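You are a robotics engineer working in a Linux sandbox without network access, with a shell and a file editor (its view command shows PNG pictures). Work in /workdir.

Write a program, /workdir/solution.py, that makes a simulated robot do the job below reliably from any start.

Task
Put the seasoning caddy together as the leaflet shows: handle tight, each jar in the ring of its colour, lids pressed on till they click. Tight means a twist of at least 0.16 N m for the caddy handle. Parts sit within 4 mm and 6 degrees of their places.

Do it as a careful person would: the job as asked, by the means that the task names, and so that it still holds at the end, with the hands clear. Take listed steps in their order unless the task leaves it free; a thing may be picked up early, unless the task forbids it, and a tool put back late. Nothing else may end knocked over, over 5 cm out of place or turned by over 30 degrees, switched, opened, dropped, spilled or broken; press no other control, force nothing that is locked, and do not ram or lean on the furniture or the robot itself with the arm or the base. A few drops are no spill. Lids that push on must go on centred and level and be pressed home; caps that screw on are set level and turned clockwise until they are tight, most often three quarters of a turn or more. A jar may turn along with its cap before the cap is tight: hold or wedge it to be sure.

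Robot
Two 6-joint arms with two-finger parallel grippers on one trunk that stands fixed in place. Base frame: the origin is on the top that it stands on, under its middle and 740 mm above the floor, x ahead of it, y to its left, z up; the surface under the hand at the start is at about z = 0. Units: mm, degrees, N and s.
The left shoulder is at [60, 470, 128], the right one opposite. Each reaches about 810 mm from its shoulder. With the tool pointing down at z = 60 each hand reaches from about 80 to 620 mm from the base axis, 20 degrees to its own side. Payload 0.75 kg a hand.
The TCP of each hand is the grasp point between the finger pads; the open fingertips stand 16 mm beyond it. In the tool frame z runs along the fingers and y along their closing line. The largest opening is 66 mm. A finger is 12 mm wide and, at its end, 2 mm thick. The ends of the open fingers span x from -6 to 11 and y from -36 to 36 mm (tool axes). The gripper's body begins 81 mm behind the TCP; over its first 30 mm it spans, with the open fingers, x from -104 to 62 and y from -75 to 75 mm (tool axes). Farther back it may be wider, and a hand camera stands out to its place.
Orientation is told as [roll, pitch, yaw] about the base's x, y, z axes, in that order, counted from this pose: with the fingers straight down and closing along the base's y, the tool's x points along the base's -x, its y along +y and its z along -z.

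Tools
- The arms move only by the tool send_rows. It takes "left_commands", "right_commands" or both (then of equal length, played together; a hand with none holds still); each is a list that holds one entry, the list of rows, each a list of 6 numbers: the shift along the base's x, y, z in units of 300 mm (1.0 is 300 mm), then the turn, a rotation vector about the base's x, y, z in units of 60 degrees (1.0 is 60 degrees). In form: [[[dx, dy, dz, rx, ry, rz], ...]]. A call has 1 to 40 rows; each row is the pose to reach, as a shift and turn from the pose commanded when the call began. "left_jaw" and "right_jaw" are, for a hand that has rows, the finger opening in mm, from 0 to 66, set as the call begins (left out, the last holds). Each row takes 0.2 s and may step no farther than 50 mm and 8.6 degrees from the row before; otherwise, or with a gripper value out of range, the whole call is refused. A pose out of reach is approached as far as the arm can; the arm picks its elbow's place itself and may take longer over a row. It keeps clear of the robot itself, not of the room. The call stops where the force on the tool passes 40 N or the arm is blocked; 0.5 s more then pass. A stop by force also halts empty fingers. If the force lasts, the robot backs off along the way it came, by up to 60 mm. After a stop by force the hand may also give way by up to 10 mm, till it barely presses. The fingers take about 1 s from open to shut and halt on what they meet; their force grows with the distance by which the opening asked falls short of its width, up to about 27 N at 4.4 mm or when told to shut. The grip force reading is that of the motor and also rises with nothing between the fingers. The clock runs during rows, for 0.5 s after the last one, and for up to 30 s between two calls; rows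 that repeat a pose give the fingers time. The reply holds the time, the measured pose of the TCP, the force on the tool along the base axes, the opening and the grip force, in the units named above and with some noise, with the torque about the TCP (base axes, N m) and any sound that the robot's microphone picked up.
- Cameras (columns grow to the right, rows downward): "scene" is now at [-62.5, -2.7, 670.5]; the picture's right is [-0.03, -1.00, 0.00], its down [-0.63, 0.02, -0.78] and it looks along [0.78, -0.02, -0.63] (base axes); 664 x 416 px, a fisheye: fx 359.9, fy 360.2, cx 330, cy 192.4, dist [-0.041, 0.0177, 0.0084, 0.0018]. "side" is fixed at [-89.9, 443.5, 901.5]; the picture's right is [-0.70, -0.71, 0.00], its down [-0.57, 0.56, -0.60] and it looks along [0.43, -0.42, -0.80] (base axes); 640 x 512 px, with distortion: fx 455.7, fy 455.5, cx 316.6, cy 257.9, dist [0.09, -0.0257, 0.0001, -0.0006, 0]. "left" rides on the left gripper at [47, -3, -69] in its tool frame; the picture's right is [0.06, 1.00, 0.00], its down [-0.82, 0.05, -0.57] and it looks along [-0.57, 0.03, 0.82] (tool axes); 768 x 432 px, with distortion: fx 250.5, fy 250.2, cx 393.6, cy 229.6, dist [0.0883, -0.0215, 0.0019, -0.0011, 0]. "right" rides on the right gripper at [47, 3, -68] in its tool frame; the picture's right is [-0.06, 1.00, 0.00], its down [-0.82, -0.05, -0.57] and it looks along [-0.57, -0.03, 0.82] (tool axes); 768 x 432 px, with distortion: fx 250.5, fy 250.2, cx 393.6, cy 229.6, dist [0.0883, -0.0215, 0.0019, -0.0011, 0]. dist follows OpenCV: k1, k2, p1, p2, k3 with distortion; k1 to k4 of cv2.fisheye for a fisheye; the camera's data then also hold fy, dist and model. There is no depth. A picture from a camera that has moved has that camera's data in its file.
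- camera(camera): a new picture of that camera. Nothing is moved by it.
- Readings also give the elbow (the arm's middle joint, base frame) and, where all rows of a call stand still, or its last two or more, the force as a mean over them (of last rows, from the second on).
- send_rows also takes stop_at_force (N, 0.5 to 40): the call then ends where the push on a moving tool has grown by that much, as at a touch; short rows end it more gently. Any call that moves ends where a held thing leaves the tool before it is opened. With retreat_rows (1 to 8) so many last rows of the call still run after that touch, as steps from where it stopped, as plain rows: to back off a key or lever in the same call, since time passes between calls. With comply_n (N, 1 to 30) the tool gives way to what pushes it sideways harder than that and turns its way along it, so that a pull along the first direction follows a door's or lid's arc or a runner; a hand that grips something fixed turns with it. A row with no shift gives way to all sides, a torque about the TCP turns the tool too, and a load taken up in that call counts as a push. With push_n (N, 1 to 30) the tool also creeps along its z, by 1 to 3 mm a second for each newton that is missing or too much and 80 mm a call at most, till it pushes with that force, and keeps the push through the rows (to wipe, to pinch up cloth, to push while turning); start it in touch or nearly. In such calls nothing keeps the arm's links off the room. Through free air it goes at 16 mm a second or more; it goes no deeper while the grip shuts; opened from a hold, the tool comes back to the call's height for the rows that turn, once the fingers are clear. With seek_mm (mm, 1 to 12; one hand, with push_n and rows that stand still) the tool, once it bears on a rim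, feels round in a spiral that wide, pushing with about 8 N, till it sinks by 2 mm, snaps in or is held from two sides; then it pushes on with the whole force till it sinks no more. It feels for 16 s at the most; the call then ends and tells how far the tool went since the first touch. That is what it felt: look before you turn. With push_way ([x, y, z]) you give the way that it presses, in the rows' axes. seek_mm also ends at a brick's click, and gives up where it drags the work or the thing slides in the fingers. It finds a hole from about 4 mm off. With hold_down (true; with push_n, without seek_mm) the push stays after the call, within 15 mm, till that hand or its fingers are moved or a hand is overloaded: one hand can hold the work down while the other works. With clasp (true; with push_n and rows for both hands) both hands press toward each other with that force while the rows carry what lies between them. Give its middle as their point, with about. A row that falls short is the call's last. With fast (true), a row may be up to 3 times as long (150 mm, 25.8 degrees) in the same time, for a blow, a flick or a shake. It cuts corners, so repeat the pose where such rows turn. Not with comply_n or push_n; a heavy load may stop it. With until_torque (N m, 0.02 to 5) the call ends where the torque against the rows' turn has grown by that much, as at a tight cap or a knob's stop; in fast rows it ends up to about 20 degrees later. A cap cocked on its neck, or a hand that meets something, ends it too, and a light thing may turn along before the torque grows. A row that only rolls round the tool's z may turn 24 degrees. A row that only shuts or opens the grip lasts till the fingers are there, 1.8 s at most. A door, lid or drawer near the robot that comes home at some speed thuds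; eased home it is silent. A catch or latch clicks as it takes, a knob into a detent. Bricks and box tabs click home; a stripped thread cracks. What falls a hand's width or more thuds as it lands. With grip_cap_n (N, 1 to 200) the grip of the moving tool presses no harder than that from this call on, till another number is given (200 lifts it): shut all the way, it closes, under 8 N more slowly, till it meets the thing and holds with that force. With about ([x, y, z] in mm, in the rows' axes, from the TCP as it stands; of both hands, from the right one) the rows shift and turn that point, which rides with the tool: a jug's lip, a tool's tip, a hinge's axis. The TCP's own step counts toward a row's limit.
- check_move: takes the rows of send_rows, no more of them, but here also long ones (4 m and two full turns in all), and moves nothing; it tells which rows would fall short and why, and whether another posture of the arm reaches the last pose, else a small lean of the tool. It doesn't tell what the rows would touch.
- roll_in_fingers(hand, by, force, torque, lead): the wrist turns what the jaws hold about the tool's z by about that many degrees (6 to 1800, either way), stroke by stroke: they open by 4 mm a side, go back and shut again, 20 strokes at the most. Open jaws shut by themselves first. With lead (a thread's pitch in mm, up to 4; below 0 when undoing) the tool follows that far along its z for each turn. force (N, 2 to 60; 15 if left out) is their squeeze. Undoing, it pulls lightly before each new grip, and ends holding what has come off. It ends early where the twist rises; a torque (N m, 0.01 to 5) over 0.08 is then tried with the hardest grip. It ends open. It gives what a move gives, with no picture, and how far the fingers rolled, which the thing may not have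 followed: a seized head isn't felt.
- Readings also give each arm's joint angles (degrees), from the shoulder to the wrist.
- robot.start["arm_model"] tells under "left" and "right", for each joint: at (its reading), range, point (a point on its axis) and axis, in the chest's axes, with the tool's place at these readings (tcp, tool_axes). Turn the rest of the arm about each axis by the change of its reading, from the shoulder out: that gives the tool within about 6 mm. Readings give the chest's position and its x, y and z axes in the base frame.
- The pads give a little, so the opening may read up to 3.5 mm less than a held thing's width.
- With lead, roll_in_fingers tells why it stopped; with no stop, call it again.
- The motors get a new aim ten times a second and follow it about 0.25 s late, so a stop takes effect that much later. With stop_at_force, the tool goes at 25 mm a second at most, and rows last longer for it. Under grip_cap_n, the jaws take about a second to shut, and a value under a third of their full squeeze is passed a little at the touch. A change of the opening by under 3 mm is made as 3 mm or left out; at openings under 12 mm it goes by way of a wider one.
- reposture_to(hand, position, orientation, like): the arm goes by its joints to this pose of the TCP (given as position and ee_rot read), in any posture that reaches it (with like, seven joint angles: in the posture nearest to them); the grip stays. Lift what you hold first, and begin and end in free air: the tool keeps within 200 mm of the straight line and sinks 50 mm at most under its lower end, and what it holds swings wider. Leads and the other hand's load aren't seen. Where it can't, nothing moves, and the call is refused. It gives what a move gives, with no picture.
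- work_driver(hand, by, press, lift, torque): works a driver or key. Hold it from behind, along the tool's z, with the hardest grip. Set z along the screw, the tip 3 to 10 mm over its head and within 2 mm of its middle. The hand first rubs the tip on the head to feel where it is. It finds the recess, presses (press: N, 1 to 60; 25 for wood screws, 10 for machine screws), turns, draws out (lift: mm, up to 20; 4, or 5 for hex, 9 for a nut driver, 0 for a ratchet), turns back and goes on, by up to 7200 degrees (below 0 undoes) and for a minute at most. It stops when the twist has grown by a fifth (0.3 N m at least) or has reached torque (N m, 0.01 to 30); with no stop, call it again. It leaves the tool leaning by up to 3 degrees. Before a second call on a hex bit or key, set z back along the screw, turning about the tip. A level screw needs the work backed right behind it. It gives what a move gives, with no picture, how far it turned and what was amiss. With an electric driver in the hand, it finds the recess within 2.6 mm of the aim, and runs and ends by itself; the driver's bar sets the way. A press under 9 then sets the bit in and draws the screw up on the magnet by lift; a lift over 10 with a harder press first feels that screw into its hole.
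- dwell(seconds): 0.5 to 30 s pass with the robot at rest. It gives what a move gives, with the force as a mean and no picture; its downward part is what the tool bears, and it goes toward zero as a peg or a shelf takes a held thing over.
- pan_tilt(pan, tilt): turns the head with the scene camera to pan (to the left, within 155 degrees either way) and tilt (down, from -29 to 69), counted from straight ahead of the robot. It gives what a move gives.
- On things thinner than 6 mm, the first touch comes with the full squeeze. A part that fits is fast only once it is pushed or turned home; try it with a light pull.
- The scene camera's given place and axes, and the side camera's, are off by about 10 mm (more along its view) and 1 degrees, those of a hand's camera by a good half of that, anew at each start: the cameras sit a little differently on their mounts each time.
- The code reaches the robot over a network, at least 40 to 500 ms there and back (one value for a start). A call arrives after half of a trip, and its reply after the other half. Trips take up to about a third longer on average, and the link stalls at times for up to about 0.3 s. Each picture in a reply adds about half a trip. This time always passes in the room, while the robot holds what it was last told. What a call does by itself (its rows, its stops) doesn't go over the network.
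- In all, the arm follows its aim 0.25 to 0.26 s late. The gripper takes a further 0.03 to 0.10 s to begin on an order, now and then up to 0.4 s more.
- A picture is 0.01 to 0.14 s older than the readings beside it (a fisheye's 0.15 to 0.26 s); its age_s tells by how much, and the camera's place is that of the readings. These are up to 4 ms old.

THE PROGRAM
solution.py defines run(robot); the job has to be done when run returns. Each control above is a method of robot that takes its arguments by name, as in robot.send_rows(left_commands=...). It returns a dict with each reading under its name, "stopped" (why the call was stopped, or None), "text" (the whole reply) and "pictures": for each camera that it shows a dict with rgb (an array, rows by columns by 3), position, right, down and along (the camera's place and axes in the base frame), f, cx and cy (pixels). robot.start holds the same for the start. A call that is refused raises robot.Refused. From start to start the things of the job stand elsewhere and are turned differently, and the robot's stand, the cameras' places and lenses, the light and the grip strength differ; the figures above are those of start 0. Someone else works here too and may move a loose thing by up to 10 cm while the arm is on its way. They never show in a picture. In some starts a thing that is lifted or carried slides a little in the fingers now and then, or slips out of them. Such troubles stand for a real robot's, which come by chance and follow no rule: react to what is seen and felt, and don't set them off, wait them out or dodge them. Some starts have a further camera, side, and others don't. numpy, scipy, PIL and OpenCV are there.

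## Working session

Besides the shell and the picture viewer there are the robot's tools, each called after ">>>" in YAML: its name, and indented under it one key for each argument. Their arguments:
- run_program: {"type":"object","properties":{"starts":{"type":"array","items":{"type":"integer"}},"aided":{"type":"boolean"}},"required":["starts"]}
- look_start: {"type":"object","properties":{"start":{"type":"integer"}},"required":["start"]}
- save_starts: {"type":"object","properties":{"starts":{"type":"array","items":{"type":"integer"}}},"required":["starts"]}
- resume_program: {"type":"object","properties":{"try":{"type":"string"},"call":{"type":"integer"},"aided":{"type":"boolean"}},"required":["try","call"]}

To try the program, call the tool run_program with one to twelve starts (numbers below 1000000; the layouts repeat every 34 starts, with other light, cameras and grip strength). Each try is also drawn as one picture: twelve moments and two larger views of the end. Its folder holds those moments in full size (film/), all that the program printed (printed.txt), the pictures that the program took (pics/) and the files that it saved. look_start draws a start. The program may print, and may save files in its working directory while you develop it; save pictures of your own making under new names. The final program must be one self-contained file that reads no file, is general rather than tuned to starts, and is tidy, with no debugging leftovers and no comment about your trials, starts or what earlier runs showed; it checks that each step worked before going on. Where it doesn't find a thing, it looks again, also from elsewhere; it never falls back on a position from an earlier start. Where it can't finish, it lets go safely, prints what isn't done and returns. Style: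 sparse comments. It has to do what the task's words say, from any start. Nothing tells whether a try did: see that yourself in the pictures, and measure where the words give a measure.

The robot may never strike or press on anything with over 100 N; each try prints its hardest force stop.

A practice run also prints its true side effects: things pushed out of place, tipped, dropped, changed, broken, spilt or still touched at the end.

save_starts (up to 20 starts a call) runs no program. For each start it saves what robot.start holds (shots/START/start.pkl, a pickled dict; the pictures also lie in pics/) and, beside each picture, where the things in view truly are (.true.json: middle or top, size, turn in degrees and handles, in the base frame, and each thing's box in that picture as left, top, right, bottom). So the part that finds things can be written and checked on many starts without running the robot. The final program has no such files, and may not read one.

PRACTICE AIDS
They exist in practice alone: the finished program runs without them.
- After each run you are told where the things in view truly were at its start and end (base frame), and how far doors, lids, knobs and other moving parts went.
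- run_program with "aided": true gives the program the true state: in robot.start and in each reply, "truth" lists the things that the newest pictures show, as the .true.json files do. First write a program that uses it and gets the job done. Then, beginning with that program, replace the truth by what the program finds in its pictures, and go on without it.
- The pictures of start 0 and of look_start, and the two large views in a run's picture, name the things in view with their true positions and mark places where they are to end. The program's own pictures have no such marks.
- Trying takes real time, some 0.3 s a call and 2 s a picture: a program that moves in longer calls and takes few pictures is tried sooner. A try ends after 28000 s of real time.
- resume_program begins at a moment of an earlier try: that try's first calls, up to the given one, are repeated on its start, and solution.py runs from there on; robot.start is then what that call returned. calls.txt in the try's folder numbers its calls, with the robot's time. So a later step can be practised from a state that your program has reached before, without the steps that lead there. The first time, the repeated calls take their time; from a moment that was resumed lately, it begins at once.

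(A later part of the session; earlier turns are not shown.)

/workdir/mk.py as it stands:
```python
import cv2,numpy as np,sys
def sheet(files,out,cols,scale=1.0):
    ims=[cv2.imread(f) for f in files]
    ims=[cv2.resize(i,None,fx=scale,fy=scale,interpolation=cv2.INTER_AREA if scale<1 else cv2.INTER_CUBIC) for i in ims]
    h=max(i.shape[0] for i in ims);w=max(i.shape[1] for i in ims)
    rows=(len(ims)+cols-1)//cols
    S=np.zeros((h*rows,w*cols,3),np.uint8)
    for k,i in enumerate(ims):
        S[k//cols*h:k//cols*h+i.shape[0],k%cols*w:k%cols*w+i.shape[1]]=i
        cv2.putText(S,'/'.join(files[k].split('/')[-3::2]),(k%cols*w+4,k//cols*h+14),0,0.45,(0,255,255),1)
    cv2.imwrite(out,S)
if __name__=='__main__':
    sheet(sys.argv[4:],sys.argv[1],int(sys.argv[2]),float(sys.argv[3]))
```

>>> run_program:
  starts: [210,211,213,214,217,219,220,234,208,221,225,229]

```text
start 210: the program ran to its end; ended at 1126 s after 692 calls; force stops 0; side effects: none; picture: runs/043_start210/film.png
truly, at the start (base frame, mm): caddy base middle [290.0, -122.0, 31.0], turned -90.0 degrees; brass spacer middle [171.0, 280.0, 13.0], turned 150.0 degrees; brass spacer middle [503.0, 193.0, 13.0], turned -69.0 degrees; brass spacer middle [396.0, 255.0, 23.0], turned -102.0 degrees; brass spacer middle [400.0, 326.0, 13.0], turned 41.0 degrees; jar holder plate middle [325.0, 110.0, 23.0], turned -90.0 degrees; chilli flake jar middle [281.0, -277.0, 43.0], turned -166.0 degrees; seasoning spoon middle [420.0, -310.0, 65.0], turned -90.0 degrees; sugar jar middle [293.0, -379.0, 43.0], turned -67.0 degrees; seasoning spoon middle [420.0, -380.0, 65.0], turned -90.0 degrees; peanut jar middle [340.0, -456.0, 43.0], turned -90.0 degrees; seasoning spoon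 middle [420.0, -450.0, 65.0], turned -90.0 degrees; green chilli jar middle [171.0, -580.0, 33.0], turned 100.0 degrees; seasoning spoon middle [420.0, -520.0, 65.0], turned -90.0 degrees; caddy handle middle [517.0, 316.0, 12.0], turned 107.0 degrees; jar lid middle [185.0, -280.0, 19.0], turned -58.0 degrees
truly, at the end (base frame, mm): caddy base middle [290.0, -124.0, 31.0], turned -90.0 degrees; brass spacer middle [210.0, -44.0, 31.0], turned 152.0 degrees; brass spacer middle [370.0, -44.0, 31.0], turned 20.0 degrees; brass spacer middle [210.0, -205.0, 31.0], turned -171.0 degrees; brass spacer middle [371.0, -204.0, 31.0], turned -61.0 degrees; jar holder plate middle [291.0, -125.0, 37.0], turned -90.0 degrees; chilli flake jar middle [250.0, -84.0, 51.0], turned 178.0 degrees; seasoning spoon middle [217.0, -127.0, 73.0], turned -92.0 degrees; sugar jar middle [249.0, -167.0, 51.0], turned -66.0 degrees; seasoning spoon middle [290.0, -199.0, 73.0], turned -1.0 degrees; peanut jar middle [333.0, -81.0, 51.0], turned -14.0 degrees; seasoning spoon middle [366.0, -125.0, 73.0], turned 90.0 degrees; green chilli jar middle [332.0, -168.0, 51.0], turned -126.0 degrees; seasoning spoon middle [290.0, -52.0, 73.0], turned 180.0 degrees; caddy handle middle [290.0, -124.0, 97.0], turned 67.0 degrees; jar lid middle [250.0, -84.0, 91.0], turned -68.0 degrees

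start 211: the program ran to its end; ended at 1487 s after 718 calls; force stops 0; side effects: none; picture: runs/043_start211/film.png
truly, at the start (base frame, mm): caddy base middle [301.0, 22.0, 31.0], turned -89.0 degrees; brass spacer middle [153.0, 376.0, 13.0], turned 31.0 degrees; brass spacer middle [462.0, 205.0, 13.0], turned 59.0 degrees; brass spacer middle [372.0, 463.0, 13.0], turned -33.0 degrees; brass spacer middle [175.0, 231.0, 8.0], turned -88.0 degrees; jar holder plate middle [325.0, 250.0, 23.0], turned -90.0 degrees; chilli flake jar middle [241.0, -249.0, 43.0], turned 60.0 degrees; seasoning spoon middle [433.0, -170.0, 65.0], turned -90.0 degrees; sugar jar middle [353.0, -234.0, 43.0], turned -90.0 degrees; seasoning spoon middle [433.0, -240.0, 65.0], turned -90.0 degrees; peanut jar middle [368.0, -314.0, 43.0], turned 79.0 degrees; seasoning spoon middle [433.0, -310.0, 65.0], turned -90.0 degrees; green chilli jar middle [518.0, -295.0, 33.0], turned -151.0 degrees; seasoning spoon middle [433.0, -380.0, 65.0], turned -90.0 degrees; caddy handle middle [475.0, 119.0, 12.0], turned 134.0 degrees; jar lid middle [270.0, -138.0, 23.0], turned 60.0 degrees
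truly, at the end (base frame, mm): caddy base middle [301.0, 21.0, 31.0], turned -89.0 degrees; brass spacer middle [380.0, 103.0, 31.0], turned 30.0 degrees; brass spacer middle [382.0, -57.0, 31.0], turned -76.0 degrees; brass spacer middle [221.0, 100.0, 31.0], turned -7.0 degrees; jar holder plate middle [301.0, 22.0, 37.0], turned -90.0 degrees; chilli flake jar middle [258.0, 64.0, 51.0], turned 45.0 degrees; seasoning spoon middle [301.0, 95.0, 73.0], turned 180.0 degrees; sugar jar middle [260.0, -20.0, 51.0], turned -163.0 degrees; seasoning spoon middle [301.0, -51.0, 73.0], turned 0.0 degrees; peanut jar middle [344.0, 63.0, 51.0], turned -54.0 degrees; seasoning spoon middle [374.0, 23.0, 73.0], turned 90.0 degrees; green chilli jar middle [342.0, -20.0, 51.0], turned -63.0 degrees; seasoning spoon middle [226.0, 22.0, 73.0], turned -91.0 degrees; caddy handle middle [301.0, 21.0, 97.0], turned 40.0 degrees; jar lid middle [342.0, -20.0, 91.0], turned 46.0 degrees; jar lid middle [260.0, -20.0, 91.0], turned 130.0 degrees

start 213: the program ran to its end; ended at 1122 s after 697 calls; force stops 0; side effects: none; picture: runs/043_start213/film.png
truly, at the start (base frame, mm): caddy base middle [319.0, -35.0, 31.0], turned -90.0 degrees; brass spacer middle [181.0, 339.0, 13.0], turned 167.0 degrees; brass spacer middle [505.0, 310.0, 13.0], turned 162.0 degrees; brass spacer middle [456.0, 416.0, 13.0], turned -131.0 degrees; brass spacer middle [235.0, 409.0, 13.0], turned -91.0 degrees; jar holder plate middle [325.0, 210.0, 23.0], turned -90.0 degrees; chilli flake jar middle [351.0, -187.0, 43.0], turned -168.0 degrees; seasoning spoon middle [437.0, -213.0, 65.0], turned -87.0 degrees; sugar jar middle [360.0, -282.0, 43.0], turned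 -87.0 degrees; seasoning spoon middle [441.0, -283.0, 65.0], turned -87.0 degrees; peanut jar middle [365.0, -363.0, 43.0], turned -87.0 degrees; seasoning spoon middle [444.0, -353.0, 65.0], turned -87.0 degrees; green chilli jar middle [491.0, -498.0, 38.0], turned 93.0 degrees; seasoning spoon middle [448.0, -423.0, 65.0], turned -87.0 degrees; caddy handle middle [118.0, 188.0, 12.0], turned 3.0 degrees; jar lid middle [136.0, -169.0, 13.0], turned -126.0 degrees
truly, at the end (base frame, mm): caddy base middle [319.0, -34.0, 31.0], turned -90.0 degrees; brass spacer middle [239.0, 46.0, 31.0], turned 152.0 degrees; brass spacer middle [398.0, -115.0, 31.0], turned 85.0 degrees; brass spacer middle [239.0, -114.0, 31.0], turned 169.0 degrees; brass spacer middle [399.0, 46.0, 31.0], turned -122.0 degrees; jar holder plate middle [318.0, -33.0, 37.0], turned -90.0 degrees; chilli flake jar middle [275.0, 8.0, 51.0], turned 177.0 degrees; seasoning spoon middle [318.0, 42.0, 73.0], turned 180.0 degrees; sugar jar middle [275.0, -76.0, 51.0], turned -148.0 degrees; seasoning spoon middle [392.0, -33.0, 73.0], turned 90.0 degrees; peanut jar middle [361.0, 7.0, 51.0], turned -42.0 degrees; seasoning spoon middle [318.0, -107.0, 73.0], turned -1.0 degrees; green chilli jar middle [360.0, -75.0, 51.0], turned -163.0 degrees; seasoning spoon middle [243.0, -34.0, 73.0], turned -90.0 degrees; caddy handle middle [319.0, -34.0, 97.0], turned 158.0 degrees; jar lid middle [360.0, -75.0, 91.0], turned -112.0 degrees

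start 214: the program ran to its end; ended at 1136 s after 713 calls; force stops 0; side effects: none; picture: runs/043_start214/film.png
truly, at the start (base frame, mm): caddy base middle [287.0, -122.0, 31.0], turned -88.0 degrees; brass spacer middle [185.0, 266.0, 13.0], turned -125.0 degrees; brass spacer middle [232.0, 330.0, 8.0], turned 179.0 degrees; brass spacer middle [499.0, 213.0, 13.0], turned -116.0 degrees; brass spacer middle [290.0, 286.0, 23.0], turned -114.0 degrees; jar holder plate middle [298.0, 121.0, 23.0], turned -68.0 degrees; chilli flake jar middle [454.0, -194.0, 33.0], turned -74.0 degrees; seasoning spoon middle [410.0, -307.0, 65.0], turned -89.0 degrees; sugar jar middle [330.0, -372.0, 43.0], turned -89.0 degrees; seasoning spoon middle [410.0, -377.0, 65.0], turned -89.0 degrees; peanut jar middle [331.0, -454.0, 43.0], turned -89.0 degrees; seasoning spoon middle [411.0, -447.0, 65.0], turned -89.0 degrees; green chilli jar middle [415.0, -596.0, 38.0], turned 81.0 degrees; seasoning spoon middle [412.0, -517.0, 65.0], turned -89.0 degrees; caddy handle middle [494.0, 15.0, 12.0], turned -4.0 degrees; jar lid middle [349.0, -276.0, 23.0], turned 152.0 degrees
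truly, at the end (base frame, mm): caddy base middle [284.0, -121.0, 31.0], turned -91.0 degrees; brass spacer middle [365.0, -42.0, 31.0], turned 115.0 degrees; brass spacer middle [204.0, -41.0, 31.0], turned 164.0 degrees; brass spacer middle [364.0, -202.0, 31.0], turned 152.0 degrees; brass spacer middle [203.0, -201.0, 31.0], turned -129.0 degrees; jar holder plate middle [284.0, -121.0, 37.0], turned -91.0 degrees; chilli flake jar middle [243.0, -79.0, 51.0], turned -76.0 degrees; seasoning spoon middle [286.0, -46.0, 73.0], turned 179.0 degrees; sugar jar middle [240.0, -161.0, 51.0], turned -136.0 degrees; seasoning spoon middle [210.0, -120.0, 73.0], turned -91.0 degrees; peanut jar middle [326.0, -79.0, 51.0], turned 45.0 degrees; seasoning spoon middle [282.0, -196.0, 73.0], turned -2.0 degrees; green chilli jar middle [324.0, -165.0, 51.0], turned -143.0 degrees; seasoning spoon middle [359.0, -123.0, 73.0], turned 89.0 degrees; caddy handle middle [284.0, -121.0, 97.0], turned -128.0 degrees; jar lid middle [326.0, -79.0, 91.0], turned 121.0 degrees

start 217: the program ran to its end; ended at 1365 s after 744 calls; force stops 0; side effects: none; picture: runs/043_start217/film.png
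truly, at the start (base frame, mm): caddy base middle [324.0, -57.0, 31.0], turned -96.0 degrees; brass spacer middle [164.0, 329.0, 23.0], turned 134.0 degrees; brass spacer middle [226.0, 376.0, 13.0], turned 143.0 degrees; brass spacer middle [429.0, 137.0, 23.0], turned -125.0 degrees; brass spacer middle [447.0, 88.0, 8.0], turned 30.0 degrees; jar holder plate middle [299.0, 195.0, 23.0], turned -82.0 degrees; chilli flake jar middle [141.0, -186.0, 33.0], turned 77.0 degrees; seasoning spoon middle [420.0, -260.0, 65.0], turned -90.0 degrees; sugar jar middle [340.0, -324.0, 43.0], turned -90.0 degrees; seasoning spoon middle [420.0, -330.0, 65.0], turned -90.0 degrees; peanut jar middle [340.0, -406.0, 43.0], turned -90.0 degrees; seasoning spoon middle [420.0, -400.0, 65.0], turned -90.0 degrees; green chilli jar middle [489.0, -387.0, 33.0], turned -153.0 degrees; seasoning spoon middle [420.0, -470.0, 65.0], turned -90.0 degrees; caddy handle middle [297.0, 399.0, 12.0], turned 92.0 degrees; jar lid middle [209.0, -399.0, 23.0], turned -80.0 degrees
truly, at the end (base frame, mm): caddy base middle [324.0, -56.0, 31.0], turned -96.0 degrees; brass spacer middle [394.0, -143.0, 31.0], turned 37.0 degrees; brass spacer middle [412.0, 16.0, 31.0], turned 122.0 degrees; brass spacer middle [236.0, -127.0, 31.0], turned -175.0 degrees; brass spacer middle [253.0, 32.0, 31.0], turned -103.0 degrees; jar holder plate middle [323.0, -55.0, 37.0], turned -97.0 degrees; chilli flake jar middle [287.0, -8.0, 51.0], turned 56.0 degrees; seasoning spoon middle [250.0, -47.0, 73.0], turned -98.0 degrees; sugar jar middle [275.0, -92.0, 51.0], turned -14.0 degrees; seasoning spoon middle [314.0, -129.0, 73.0], turned -7.0 degrees; peanut jar middle [371.0, -18.0, 51.0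], turned 38.0 degrees; seasoning spoon middle [396.0, -63.0, 73.0], turned 83.0 degrees; green chilli jar middle [361.0, -102.0, 51.0], turned -116.0 degrees; seasoning spoon middle [333.0, 19.0, 73.0], turned 173.0 degrees; caddy handle middle [324.0, -56.0, 97.0], turned 161.0 degrees; jar lid middle [287.0, -8.0, 91.0], turned -42.0 degrees

start 219: the program ran to its end; ended at 1294 s after 713 calls; force stops 0; side effects: none; picture: runs/043_start219/film.png
truly, at the start (base frame, mm): caddy base middle [293.0, -81.0, 31.0], turned -92.0 degrees; brass spacer middle [192.0, 283.0, 13.0], turned 63.0 degrees; brass spacer middle [203.0, 240.0, 23.0], turned 47.0 degrees; brass spacer middle [248.0, 359.0, 13.0], turned -133.0 degrees; brass spacer middle [196.0, 349.0, 13.0], turned 105.0 degrees; jar holder plate middle [325.0, 160.0, 23.0], turned -90.0 degrees; chilli flake jar middle [518.0, -391.0, 33.0], turned 69.0 degrees; seasoning spoon middle [433.0, -269.0, 65.0], turned -93.0 degrees; sugar jar middle [366.0, -325.0, 43.0], turned -18.0 degrees; seasoning spoon middle [429.0, -339.0, 65.0], turned -93.0 degrees; peanut jar middle [344.0, -410.0, 43.0], turned -93.0 degrees; seasoning spoon middle [425.0, -409.0, 65.0], turned -93.0 degrees; green chilli jar middle [316.0, -541.0, 40.0], turned -162.0 degrees; seasoning spoon middle [421.0, -479.0, 65.0], turned -93.0 degrees; caddy handle middle [493.0, 64.0, 12.0], turned 5.0 degrees; jar lid middle [480.0, -490.0, 13.0], turned 47.0 degrees
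truly, at the end (base frame, mm): caddy base middle [292.0, -81.0, 31.0], turned -92.0 degrees; brass spacer middle [215.0, 3.0, 31.0], turned 49.0 degrees; brass spacer middle [210.0, -159.0, 31.0], turned 11.0 degrees; brass spacer middle [369.0, -163.0, 31.0], turned -96.0 degrees; jar holder plate middle [291.0, -81.0, 37.0], turned -92.0 degrees; chilli flake jar middle [249.0, -37.0, 51.0], turned 96.0 degrees; seasoning spoon middle [365.0, -84.0, 73.0], turned 88.0 degrees; sugar jar middle [246.0, -121.0, 51.0], turned 10.0 degrees; seasoning spoon middle [217.0, -80.0, 73.0], turned -92.0 degrees; peanut jar middle [334.0, -40.0, 51.0], turned -2.0 degrees; seasoning spoon middle [294.0, -7.0, 73.0], turned 178.0 degrees; green chilli jar middle [331.0, -125.0, 51.0], turned -73.0 degrees; seasoning spoon middle [288.0, -156.0, 73.0], turned -1.0 degrees; caddy handle middle [292.0, -81.0, 97.0], turned -105.0 degrees; jar lid middle [246.0, -121.0, 91.0], turned 90.0 degrees; jar lid middle [331.0, -125.0, 91.0], turned 144.0 degrees

start 220: the program ran to its end; ended at 1280 s after 762 calls; force stops 0; side effects: none; picture: runs/043_start220/film.png
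truly, at the start (base frame, mm): caddy base middle [263.0, -126.0, 31.0], turned -95.0 degrees; brass spacer middle [136.0, 260.0, 13.0], turned -9.0 degrees; brass spacer middle [340.0, 272.0, 23.0], turned -89.0 degrees; brass spacer middle [207.0, 334.0, 8.0], turned -10.0 degrees; brass spacer middle [481.0, 307.0, 13.0], turned -132.0 degrees; jar holder plate middle [297.0, 122.0, 23.0], turned -80.0 degrees; chilli flake jar middle [445.0, -234.0, 38.0], turned 160.0 degrees; seasoning spoon middle [420.0, -310.0, 65.0], turned -90.0 degrees; sugar jar middle [340.0, -374.0, 43.0], turned -90.0 degrees; seasoning spoon middle [420.0, -380.0, 65.0], turned -90.0 degrees; peanut jar middle [340.0, -456.0, 43.0], turned -90.0 degrees; seasoning spoon middle [420.0, -450.0, 65.0], turned -90.0 degrees; green chilli jar middle [217.0, -298.0, 43.0], turned 143.0 degrees; seasoning spoon middle [420.0, -520.0, 65.0], turned -90.0 degrees; caddy handle middle [533.0, 150.0, 12.0], turned -34.0 degrees; jar lid middle [512.0, -441.0, 13.0], turned 70.0 degrees
truly, at the end (base frame, mm): caddy base middle [263.0, -125.0, 31.0], turned -96.0 degrees; brass spacer middle [335.0, -213.0, 31.0], turned -45.0 degrees; brass spacer middle [192.0, -37.0, 31.0], turned -126.0 degrees; brass spacer middle [351.0, -54.0, 31.0], turned 69.0 degrees; brass spacer middle [176.0, -197.0, 31.0], turned -153.0 degrees; jar holder plate middle [263.0, -126.0, 37.0], turned -96.0 degrees; chilli flake jar middle [225.0, -79.0, 51.0], turned 68.0 degrees; seasoning spoon middle [256.0, -201.0, 73.0], turned -6.0 degrees; sugar jar middle [216.0, -164.0, 51.0], turned -50.0 degrees; seasoning spoon middle [270.0, -53.0, 73.0], turned 173.0 degrees; peanut jar middle [310.0, -88.0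, 51.0], turned 54.0 degrees; seasoning spoon middle [331.0, -152.0, 57.0], turned 9.0 degrees; green chilli jar middle [299.0, -172.0, 51.0], turned 167.0 degrees; seasoning spoon middle [189.0, -119.0, 73.0], turned -96.0 degrees; caddy handle middle [263.0, -125.0, 97.0], turned -103.0 degrees; jar lid middle [216.0, -164.0, 91.0], turned 125.0 degrees

start 234: the program ran to its end; ended at 1225 s after 740 calls; force stops 0; side effects: none; picture: runs/043_start234/film.png
truly, at the start (base frame, mm): caddy base middle [285.0, -18.0, 31.0], turned 89.0 degrees; brass spacer middle [180.0, 336.0, 13.0], turned -175.0 degrees; brass spacer middle [320.0, 421.0, 8.0], turned 5.0 degrees; brass spacer middle [198.0, 395.0, 13.0], turned 171.0 degrees; brass spacer middle [441.0, 421.0, 13.0], turned -145.0 degrees; jar holder plate middle [333.0, 211.0, 23.0], turned -90.0 degrees; chilli flake jar middle [498.0, -441.0, 33.0], turned 113.0 degrees; seasoning spoon middle [411.0, -222.0, 65.0], turned -90.0 degrees; sugar jar middle [331.0, -286.0, 43.0], turned -90.0 degrees; seasoning spoon middle [411.0, -292.0, 65.0], turned -90.0 degrees; peanut jar middle [358.0, -363.0, 43.0], turned -25.0 degrees; seasoning spoon middle [411.0, -362.0, 65.0], turned -90.0 degrees; green chilli jar middle [516.0, -341.0, 33.0], turned -88.0 degrees; seasoning spoon middle [411.0, -432.0, 65.0], turned -90.0 degrees; caddy handle middle [463.0, 258.0, 17.0], turned -57.0 degrees; jar lid middle [241.0, -181.0, 23.0], turned 88.0 degrees
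truly, at the end (base frame, mm): caddy base middle [285.0, -17.0, 31.0], turned 89.0 degrees; brass spacer middle [203.0, -95.0, 31.0], turned -101.0 degrees; brass spacer middle [207.0, 65.0, 31.0], turned 177.0 degrees; brass spacer middle [364.0, -99.0, 31.0], turned 136.0 degrees; jar holder plate middle [286.0, -17.0, 37.0], turned -91.0 degrees; chilli flake jar middle [245.0, 27.0, 51.0], turned 131.0 degrees; seasoning spoon middle [360.0, -18.0, 73.0], turned 88.0 degrees; sugar jar middle [244.0, -58.0, 51.0], turned -157.0 degrees; seasoning spoon middle [285.0, -91.0, 73.0], turned -1.0 degrees; peanut jar middle [328.0, 24.0, 51.0], turned 33.0 degrees; seasoning spoon middle [287.0, 57.0, 73.0], turned 178.0 degrees; green chilli jar middle [328.0, -58.0, 51.0], turned -45.0 degrees; seasoning spoon middle [212.0, -15.0, 73.0], turned -91.0 degrees; caddy handle middle [285.0, -17.0, 97.0], turned 107.0 degrees; jar lid middle [328.0, -58.0, 91.0], turned 117.0 degrees; jar lid middle [245.0, 27.0, 91.0], turned -157.0 degrees

start 208: the program ran to its end; ended at 1426 s after 718 calls; force stops 0; side effects: none; picture: runs/043_start208/film.png
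truly, at the start (base frame, mm): caddy base middle [293.0, 32.0, 31.0], turned -92.0 degrees; brass spacer middle [175.0, 429.0, 8.0], turned 88.0 degrees; brass spacer middle [202.0, 335.0, 23.0], turned -91.0 degrees; brass spacer middle [310.0, 481.0, 8.0], turned 177.0 degrees; brass spacer middle [492.0, 370.0, 13.0], turned -97.0 degrees; jar holder plate middle [317.0, 279.0, 23.0], turned -93.0 degrees; chilli flake jar middle [449.0, -73.0, 38.0], turned 70.0 degrees; seasoning spoon middle [423.0, -152.0, 65.0], turned -82.0 degrees; sugar jar middle [360.0, -220.0, 43.0], turned -32.0 degrees; seasoning spoon middle [434.0, -221.0, 65.0], turned -82.0 degrees; peanut jar middle [366.0, -308.0, 43.0], turned -82.0 degrees; seasoning spoon middle [444.0, -290.0, 65.0], turned -82.0 degrees; green chilli jar middle [432.0, -435.0, 39.0], turned -107.0 degrees; seasoning spoon middle [454.0, -360.0, 65.0], turned -82.0 degrees; caddy handle middle [462.0, 491.0, 12.0], turned 110.0 degrees; jar lid middle [344.0, -132.0, 23.0], turned 79.0 degrees
truly, at the end (base frame, mm): caddy base middle [293.0, 32.0, 31.0], turned -93.0 degrees; brass spacer middle [216.0, 115.0, 31.0], turned 16.0 degrees; brass spacer middle [210.0, -44.0, 31.0], turned -127.0 degrees; brass spacer middle [377.0, 108.0, 31.0], turned 160.0 degrees; brass spacer middle [369.0, -51.0, 31.0], turned -145.0 degrees; jar holder plate middle [291.0, 31.0, 37.0], turned -93.0 degrees; chilli flake jar middle [250.0, 75.0, 51.0], turned 112.0 degrees; seasoning spoon middle [296.0, 105.0, 73.0], turned 178.0 degrees; sugar jar middle [246.0, -8.0, 51.0], turned -110.0 degrees; seasoning spoon middle [217.0, 36.0, 73.0], turned -93.0 degrees; peanut jar middle [336.0, 72.0, 51.0], turned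 95.0 degrees; seasoning spoon middle [288.0, -43.0, 73.0], turned -4.0 degrees; green chilli jar middle [330.0, -13.0, 51.0], turned 12.0 degrees; seasoning spoon middle [365.0, 27.0, 73.0], turned 86.0 degrees; caddy handle middle [293.0, 32.0, 97.0], turned 85.0 degrees; jar lid middle [250.0, 75.0, 91.0], turned 165.0 degrees

start 221: the program ran to its end; ended at 1459 s after 850 calls; force stops 0; side effects: none; picture: runs/043_start221/film.png
truly, at the start (base frame, mm): caddy base middle [293.0, -140.0, 31.0], turned -90.0 degrees; brass spacer middle [138.0, 242.0, 13.0], turned -176.0 degrees; brass spacer middle [505.0, 107.0, 13.0], turned -44.0 degrees; brass spacer middle [399.0, 272.0, 23.0], turned -1.0 degrees; brass spacer middle [185.0, 321.0, 13.0], turned -87.0 degrees; jar holder plate middle [315.0, 114.0, 23.0], turned -89.0 degrees; chilli flake jar middle [221.0, -446.0, 43.0], turned -94.0 degrees; seasoning spoon middle [420.0, -310.0, 65.0], turned -90.0 degrees; sugar jar middle [340.0, -374.0, 43.0], turned -90.0 degrees; seasoning spoon middle [420.0, -380.0, 65.0], turned -90.0 degrees; peanut jar middle [340.0, -456.0, 43.0], turned -90.0 degrees; seasoning spoon middle [420.0, -450.0, 65.0], turned -90.0 degrees; green chilli jar middle [512.0, -549.0, 33.0], turned 36.0 degrees; seasoning spoon middle [420.0, -520.0, 65.0], turned -90.0 degrees; caddy handle middle [454.0, 207.0, 17.0], turned 23.0 degrees; jar lid middle [453.0, -246.0, 20.0], turned -11.0 degrees
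truly, at the end (base frame, mm): caddy base middle [293.0, -138.0, 31.0], turned -90.0 degrees; brass spacer middle [374.0, -218.0, 31.0], turned 105.0 degrees; brass spacer middle [214.0, -218.0, 31.0], turned -38.0 degrees; brass spacer middle [373.0, -59.0, 31.0], turned -23.0 degrees; brass spacer middle [213.0, -58.0, 31.0], turned -85.0 degrees; jar holder plate middle [293.0, -139.0, 37.0], turned -90.0 degrees; chilli flake jar middle [250.0, -99.0, 51.0], turned -63.0 degrees; seasoning spoon middle [218.0, -141.0, 73.0], turned -89.0 degrees; sugar jar middle [250.0, -180.0, 51.0], turned -30.0 degrees; seasoning spoon middle [368.0, -139.0, 73.0], turned 90.0 degrees; peanut jar middle [336.0, -97.0, 51.0], turned -1.0 degrees; seasoning spoon middle [292.0, -214.0, 73.0], turned 0.0 degrees; green chilli jar middle [334.0, -181.0, 51.0], turned 94.0 degrees; seasoning spoon middle [292.0, -65.0, 73.0], turned 180.0 degrees; caddy handle middle [293.0, -138.0, 97.0], turned 86.0 degrees; jar lid middle [334.0, -181.0, 91.0], turned -5.0 degrees

start 225: the program ran to its end; ended at 1194 s after 735 calls; force stops 0; side effects: none; picture: runs/043_start225/film.png
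truly, at the start (base frame, mm): caddy base middle [316.0, -132.0, 31.0], turned -91.0 degrees; brass spacer middle [183.0, 260.0, 23.0], turned -156.0 degrees; brass spacer middle [161.0, 328.0, 13.0], turned -88.0 degrees; brass spacer middle [480.0, 297.0, 13.0], turned 159.0 degrees; brass spacer middle [149.0, 34.0, 8.0], turned 87.0 degrees; jar holder plate middle [295.0, 114.0, 23.0], turned -93.0 degrees; chilli flake jar middle [341.0, -297.0, 43.0], turned -91.0 degrees; seasoning spoon middle [421.0, -317.0, 65.0], turned -91.0 degrees; sugar jar middle [339.0, -379.0, 43.0], turned -91.0 degrees; seasoning spoon middle [419.0, -387.0, 65.0], turned -91.0 degrees; peanut jar middle [291.0, -456.0, 43.0], turned -102.0 degrees; seasoning spoon middle [417.0, -457.0, 65.0], turned -91.0 degrees; green chilli jar middle [475.0, -418.0, 33.0], turned -95.0 degrees; seasoning spoon middle [415.0, -527.0, 65.0], turned -91.0 degrees; caddy handle middle [267.0, 300.0, 17.0], turned 35.0 degrees; jar lid middle [222.0, -525.0, 23.0], turned 86.0 degrees
truly, at the end (base frame, mm): caddy base middle [314.0, -132.0, 31.0], turned -91.0 degrees; brass spacer middle [393.0, -213.0, 31.0], turned -165.0 degrees; brass spacer middle [396.0, -54.0, 31.0], turned 118.0 degrees; brass spacer middle [236.0, -51.0, 31.0], turned 13.0 degrees; jar holder plate middle [314.0, -132.0, 37.0], turned -91.0 degrees; chilli flake jar middle [272.0, -88.0, 51.0], turned -152.0 degrees; seasoning spoon middle [239.0, -131.0, 73.0], turned -91.0 degrees; sugar jar middle [270.0, -174.0, 51.0], turned -152.0 degrees; seasoning spoon middle [315.0, -58.0, 73.0], turned 179.0 degrees; peanut jar middle [356.0, -91.0, 51.0], turned 33.0 degrees; seasoning spoon middle [313.0, -206.0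, 73.0], turned -1.0 degrees; green chilli jar middle [354.0, -173.0, 51.0], turned -10.0 degrees; seasoning spoon middle [387.0, -134.0, 73.0], turned 90.0 degrees; caddy handle middle [314.0, -132.0, 97.0], turned -124.0 degrees; jar lid middle [356.0, -91.0, 91.0], turned 146.0 degrees; jar lid middle [272.0, -88.0, 91.0], turned -23.0 degrees

start 229: the program ran to its end; ended at 1235 s after 762 calls; force stops 0; side effects: none; picture: runs/043_start229/film.png
truly, at the start (base frame, mm): caddy base middle [278.0, -22.0, 31.0], turned -89.0 degrees; brass spacer middle [185.0, 325.0, 13.0], turned 120.0 degrees; brass spacer middle [442.0, 218.0, 23.0], turned -141.0 degrees; brass spacer middle [247.0, 344.0, 23.0], turned -43.0 degrees; brass spacer middle [454.0, 331.0, 13.0], turned -8.0 degrees; jar holder plate middle [321.0, 203.0, 23.0], turned -89.0 degrees; chilli flake jar middle [174.0, -232.0, 38.0], turned 95.0 degrees; seasoning spoon middle [420.0, -210.0, 65.0], turned -90.0 degrees; sugar jar middle [319.0, -282.0, 43.0], turned 163.0 degrees; seasoning spoon middle [420.0, -280.0, 65.0], turned -90.0 degrees; peanut jar middle [340.0, -356.0, 43.0], turned -90.0 degrees; seasoning spoon middle [420.0, -350.0, 65.0], turned -90.0 degrees; green chilli jar middle [390.0, -499.0, 38.0], turned -7.0 degrees; seasoning spoon middle [420.0, -420.0, 65.0], turned -90.0 degrees; caddy handle middle [498.0, 432.0, 12.0], turned 89.0 degrees; jar lid middle [262.0, -174.0, 23.0], turned 129.0 degrees
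truly, at the end (base frame, mm): caddy base middle [279.0, -22.0, 31.0], turned -90.0 degrees; brass spacer middle [200.0, 58.0, 31.0], turned -12.0 degrees; brass spacer middle [199.0, -102.0, 31.0], turned -83.0 degrees; brass spacer middle [359.0, -101.0, 31.0], turned -81.0 degrees; brass spacer middle [358.0, 57.0, 31.0], turned -44.0 degrees; jar holder plate middle [278.0, -22.0, 37.0], turned -90.0 degrees; chilli flake jar middle [236.0, 22.0, 51.0], turned 82.0 degrees; seasoning spoon middle [279.0, 52.0, 73.0], turned 180.0 degrees; sugar jar middle [237.0, -63.0, 51.0], turned -133.0 degrees; seasoning spoon middle [353.0, -22.0, 73.0], turned 89.0 degrees; peanut jar middle [320.0, 21.0, 51.0], turned 0.0 degrees; seasoning spoon middle [279.0, -96.0, 73.0], turned 0.0 degrees; green chilli jar middle [320.0, -65.0, 51.0], turned -126.0 degrees; seasoning spoon middle [204.0, -22.0, 73.0], turned -89.0 degrees; caddy handle middle [279.0, -22.0, 97.0], turned 70.0 degrees; jar lid middle [320.0, 21.0, 91.0], turned 114.0 degrees
```

```bash
cd /workdir; ls runs/043_start220; for r in runs/043_*; do echo "== $r | snaps $(grep -ci 'snap' $r/calls.txt) | left-tool $(grep -c 'left the tool' $r/calls.txt) | $(cat $r/printed.txt | tr '\n' ' ')"; done; tail -5 runs/043_start220/calls.txt | cut -c1-300; ls runs/043_start220/pics | tail -30 | tr '\n' ' '
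```

```text
calls.txt
film
film.png
pics
printed.txt
solution.py
== runs/043_start208 | snaps 0 | left-tool 0 | 
== runs/043_start210 | snaps 0 | left-tool 0 | 
== runs/043_start211 | snaps 0 | left-tool 0 | 
== runs/043_start213 | snaps 0 | left-tool 0 | 
== runs/043_start214 | snaps 0 | left-tool 0 | 
== runs/043_start217 | snaps 0 | left-tool 0 | 
== runs/043_start219 | snaps 0 | left-tool 0 | 
== runs/043_start220 | snaps 0 | left-tool 0 | 
== runs/043_start221 | snaps 0 | left-tool 0 | 
== runs/043_start225 | snaps 0 | left-tool 0 | 
== runs/043_start229 | snaps 0 | left-tool 0 | 
== runs/043_start234 | snaps 0 | left-tool 0 | 
758 1273.0 s camera
759 1274.0 s send_rows
760 1274.9 s send_rows
761 1276.5 s send_rows
762 1280.0 s send_rows
645_right.json 645_right.png 657_right.json 657_right.png 665_right.json 665_right.png 678_right.json 678_right.png 680_right.json 680_right.png 688_right.json 688_right.png 704_right.json 704_right.png 706_right.json 706_right.png 713_right.json 713_right.png 725_right.json 725_right.png 748_right.json 748_right.png 786_right.json 786_right.png 788_right.json 788_right.png 798_right.json 798_right.png 814_right.json 814_right.png 
```

View /workdir/runs/043_start220/film.png

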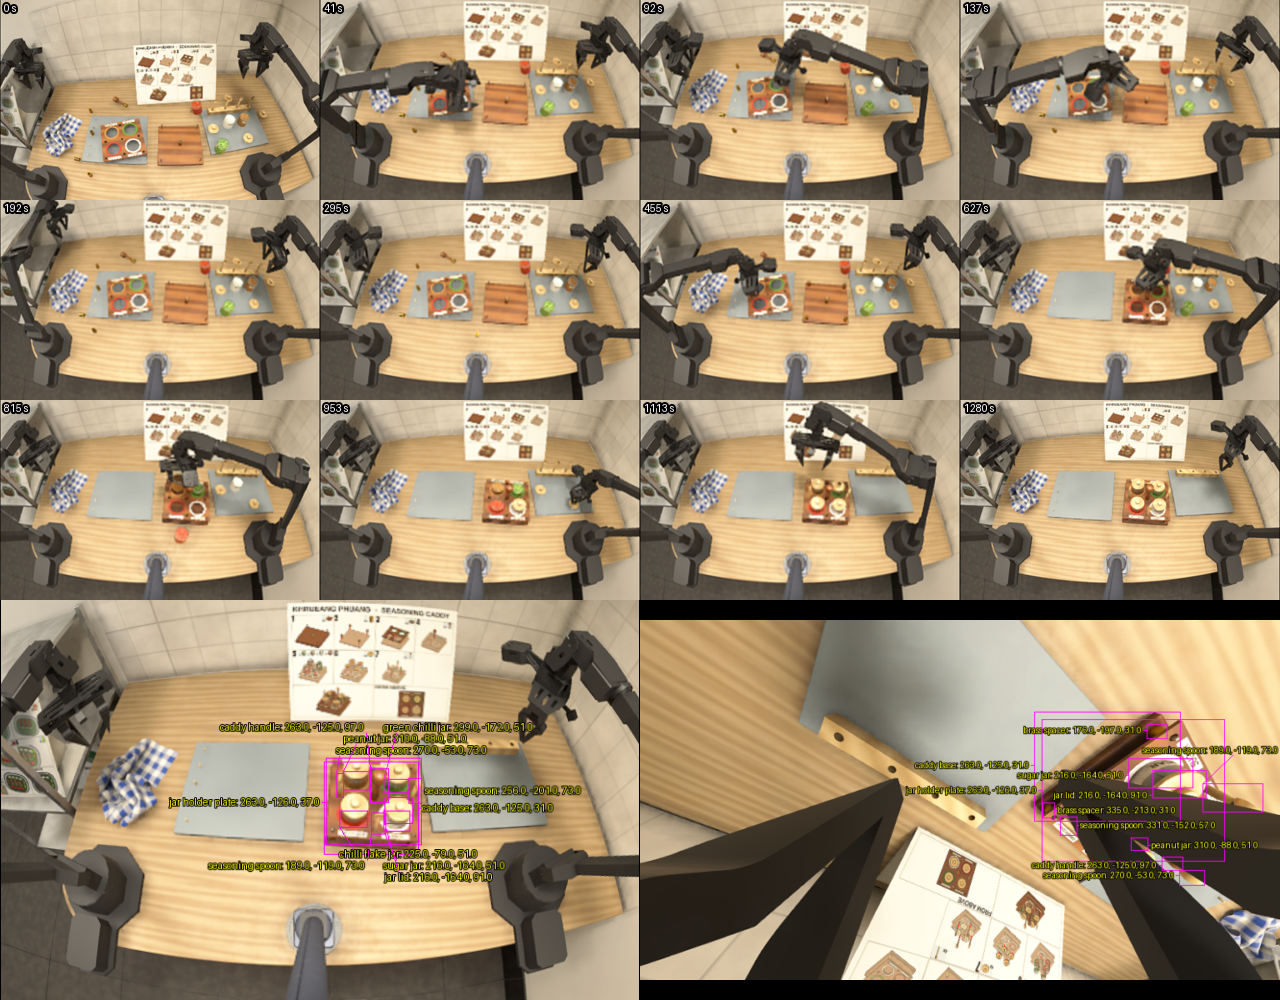

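```bash
cd /workdir && ls runs/043_start220/pics | sed 's/_.*//' | sort -n | uniq | tail -22 | tr '\n' ' '; echo; awk '$1>640' runs/043_start220/calls.txt | awk '{printf "%s:%s:%s ", $1,$2,substr($4,1,4)}'; cd runs/043_start220/pics; python3 /workdir/mk.py /workdir/view/a.png 3 0.6 $(ls *.png | sort -n | tail -15)
```

```text
572 580 594 602 614 623 637 645 657 665 678 680 688 704 706 713 725 748 786 788 798 814 
641:1102.2:send 642:1103.5:send 643:1104.8:send 644:1106.1:send 645:1107.2:send 646:1108.2:send 647:1109.5:send 648:1111.3:send 649:1113.4:send 650:1113.6:came 651:1118.8:send 652:1119.0:came 653:1120.4:send 654:1122.1:send 655:1123.2:send 656:1124.6:send 657:1126.2:send 658:1132.6:send 659:1132.8:came 660:1134.8:send 661:1136.5:send 662:1138.2:send 663:1139.3:send 664:1140.4:send 665:1141.5:send 666:1143.3:send 667:1144.4:send 668:1145.5:send 669:1146.6:send 670:1147.5:send 671:1147.7:came 672:1149.8:send 673:1151.5:send 674:1153.2:send 675:1154.9:send 676:1156.0:send 677:1157.1:send 678:1158.2:send 679:1159.9:send 680:1161.1:send 681:1162.2:send 682:1163.3:send 683:1165.0:send 684:1166.7:send 685:1167.8:send 686:1168.9:send 687:1170.2:send 688:1171.9:send 689:1173.0:send 690:1174.1:send 691:1175.2:send 692:1176.2:send 693:1176.3:came 694:1178.3:send 695:1180.0:send 696:1181.8:send 697:1183.5:send 698:1184.6:send 699:1185.7:send 700:1186.8:send 701:1187.9:send 702:1189.6:send 703:1191.3:send 704:1193.0:send 705:1194.2:send 706:1195.3:send 707:1196.4:send 708:1197.5:send 709:1199.2:send 710:1200.3:send 711:1201.4:send 712:1202.5:send 713:1203.6:send 714:1205.3:send 715:1207.0:send 716:1208.8:send 717:1209.9:send 718:1211.0:send 719:1212.1:send 720:1213.4:send 721:1214.7:send 722:1216.1:send 723:1217.2:send 724:1218.2:send 725:1219.3:send 726:1220.5:send 727:1221.4:send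 728:1222.7:send 729:1224.5:send 730:1227.0:send 731:1227.3:came 732:1234.6:send 733:1234.8:came 734:1236.2:send 735:1238.0:send 736:1239.6:send 737:1241.3:send 738:1242.4:send 739:1243.8:send 740:1245.5:send 741:1251.0:send 742:1251.2:came 743:1253.2:send 744:1254.9:send 745:1256.7:send 746:1258.4:send 747:1259.5:send 748:1260.6:send 749:1261.7:send 750:1263.0:send 751:1264.3:send 752:1265.6:send 753:1266.8:send 754:1267.7:send 755:1269.0:send 756:1270.7:send 757:1272.8:send 758:1273.0:came 759:1274.0:send 760:1274.9:send 761:1276.5:send 762:1280.0:send 
```

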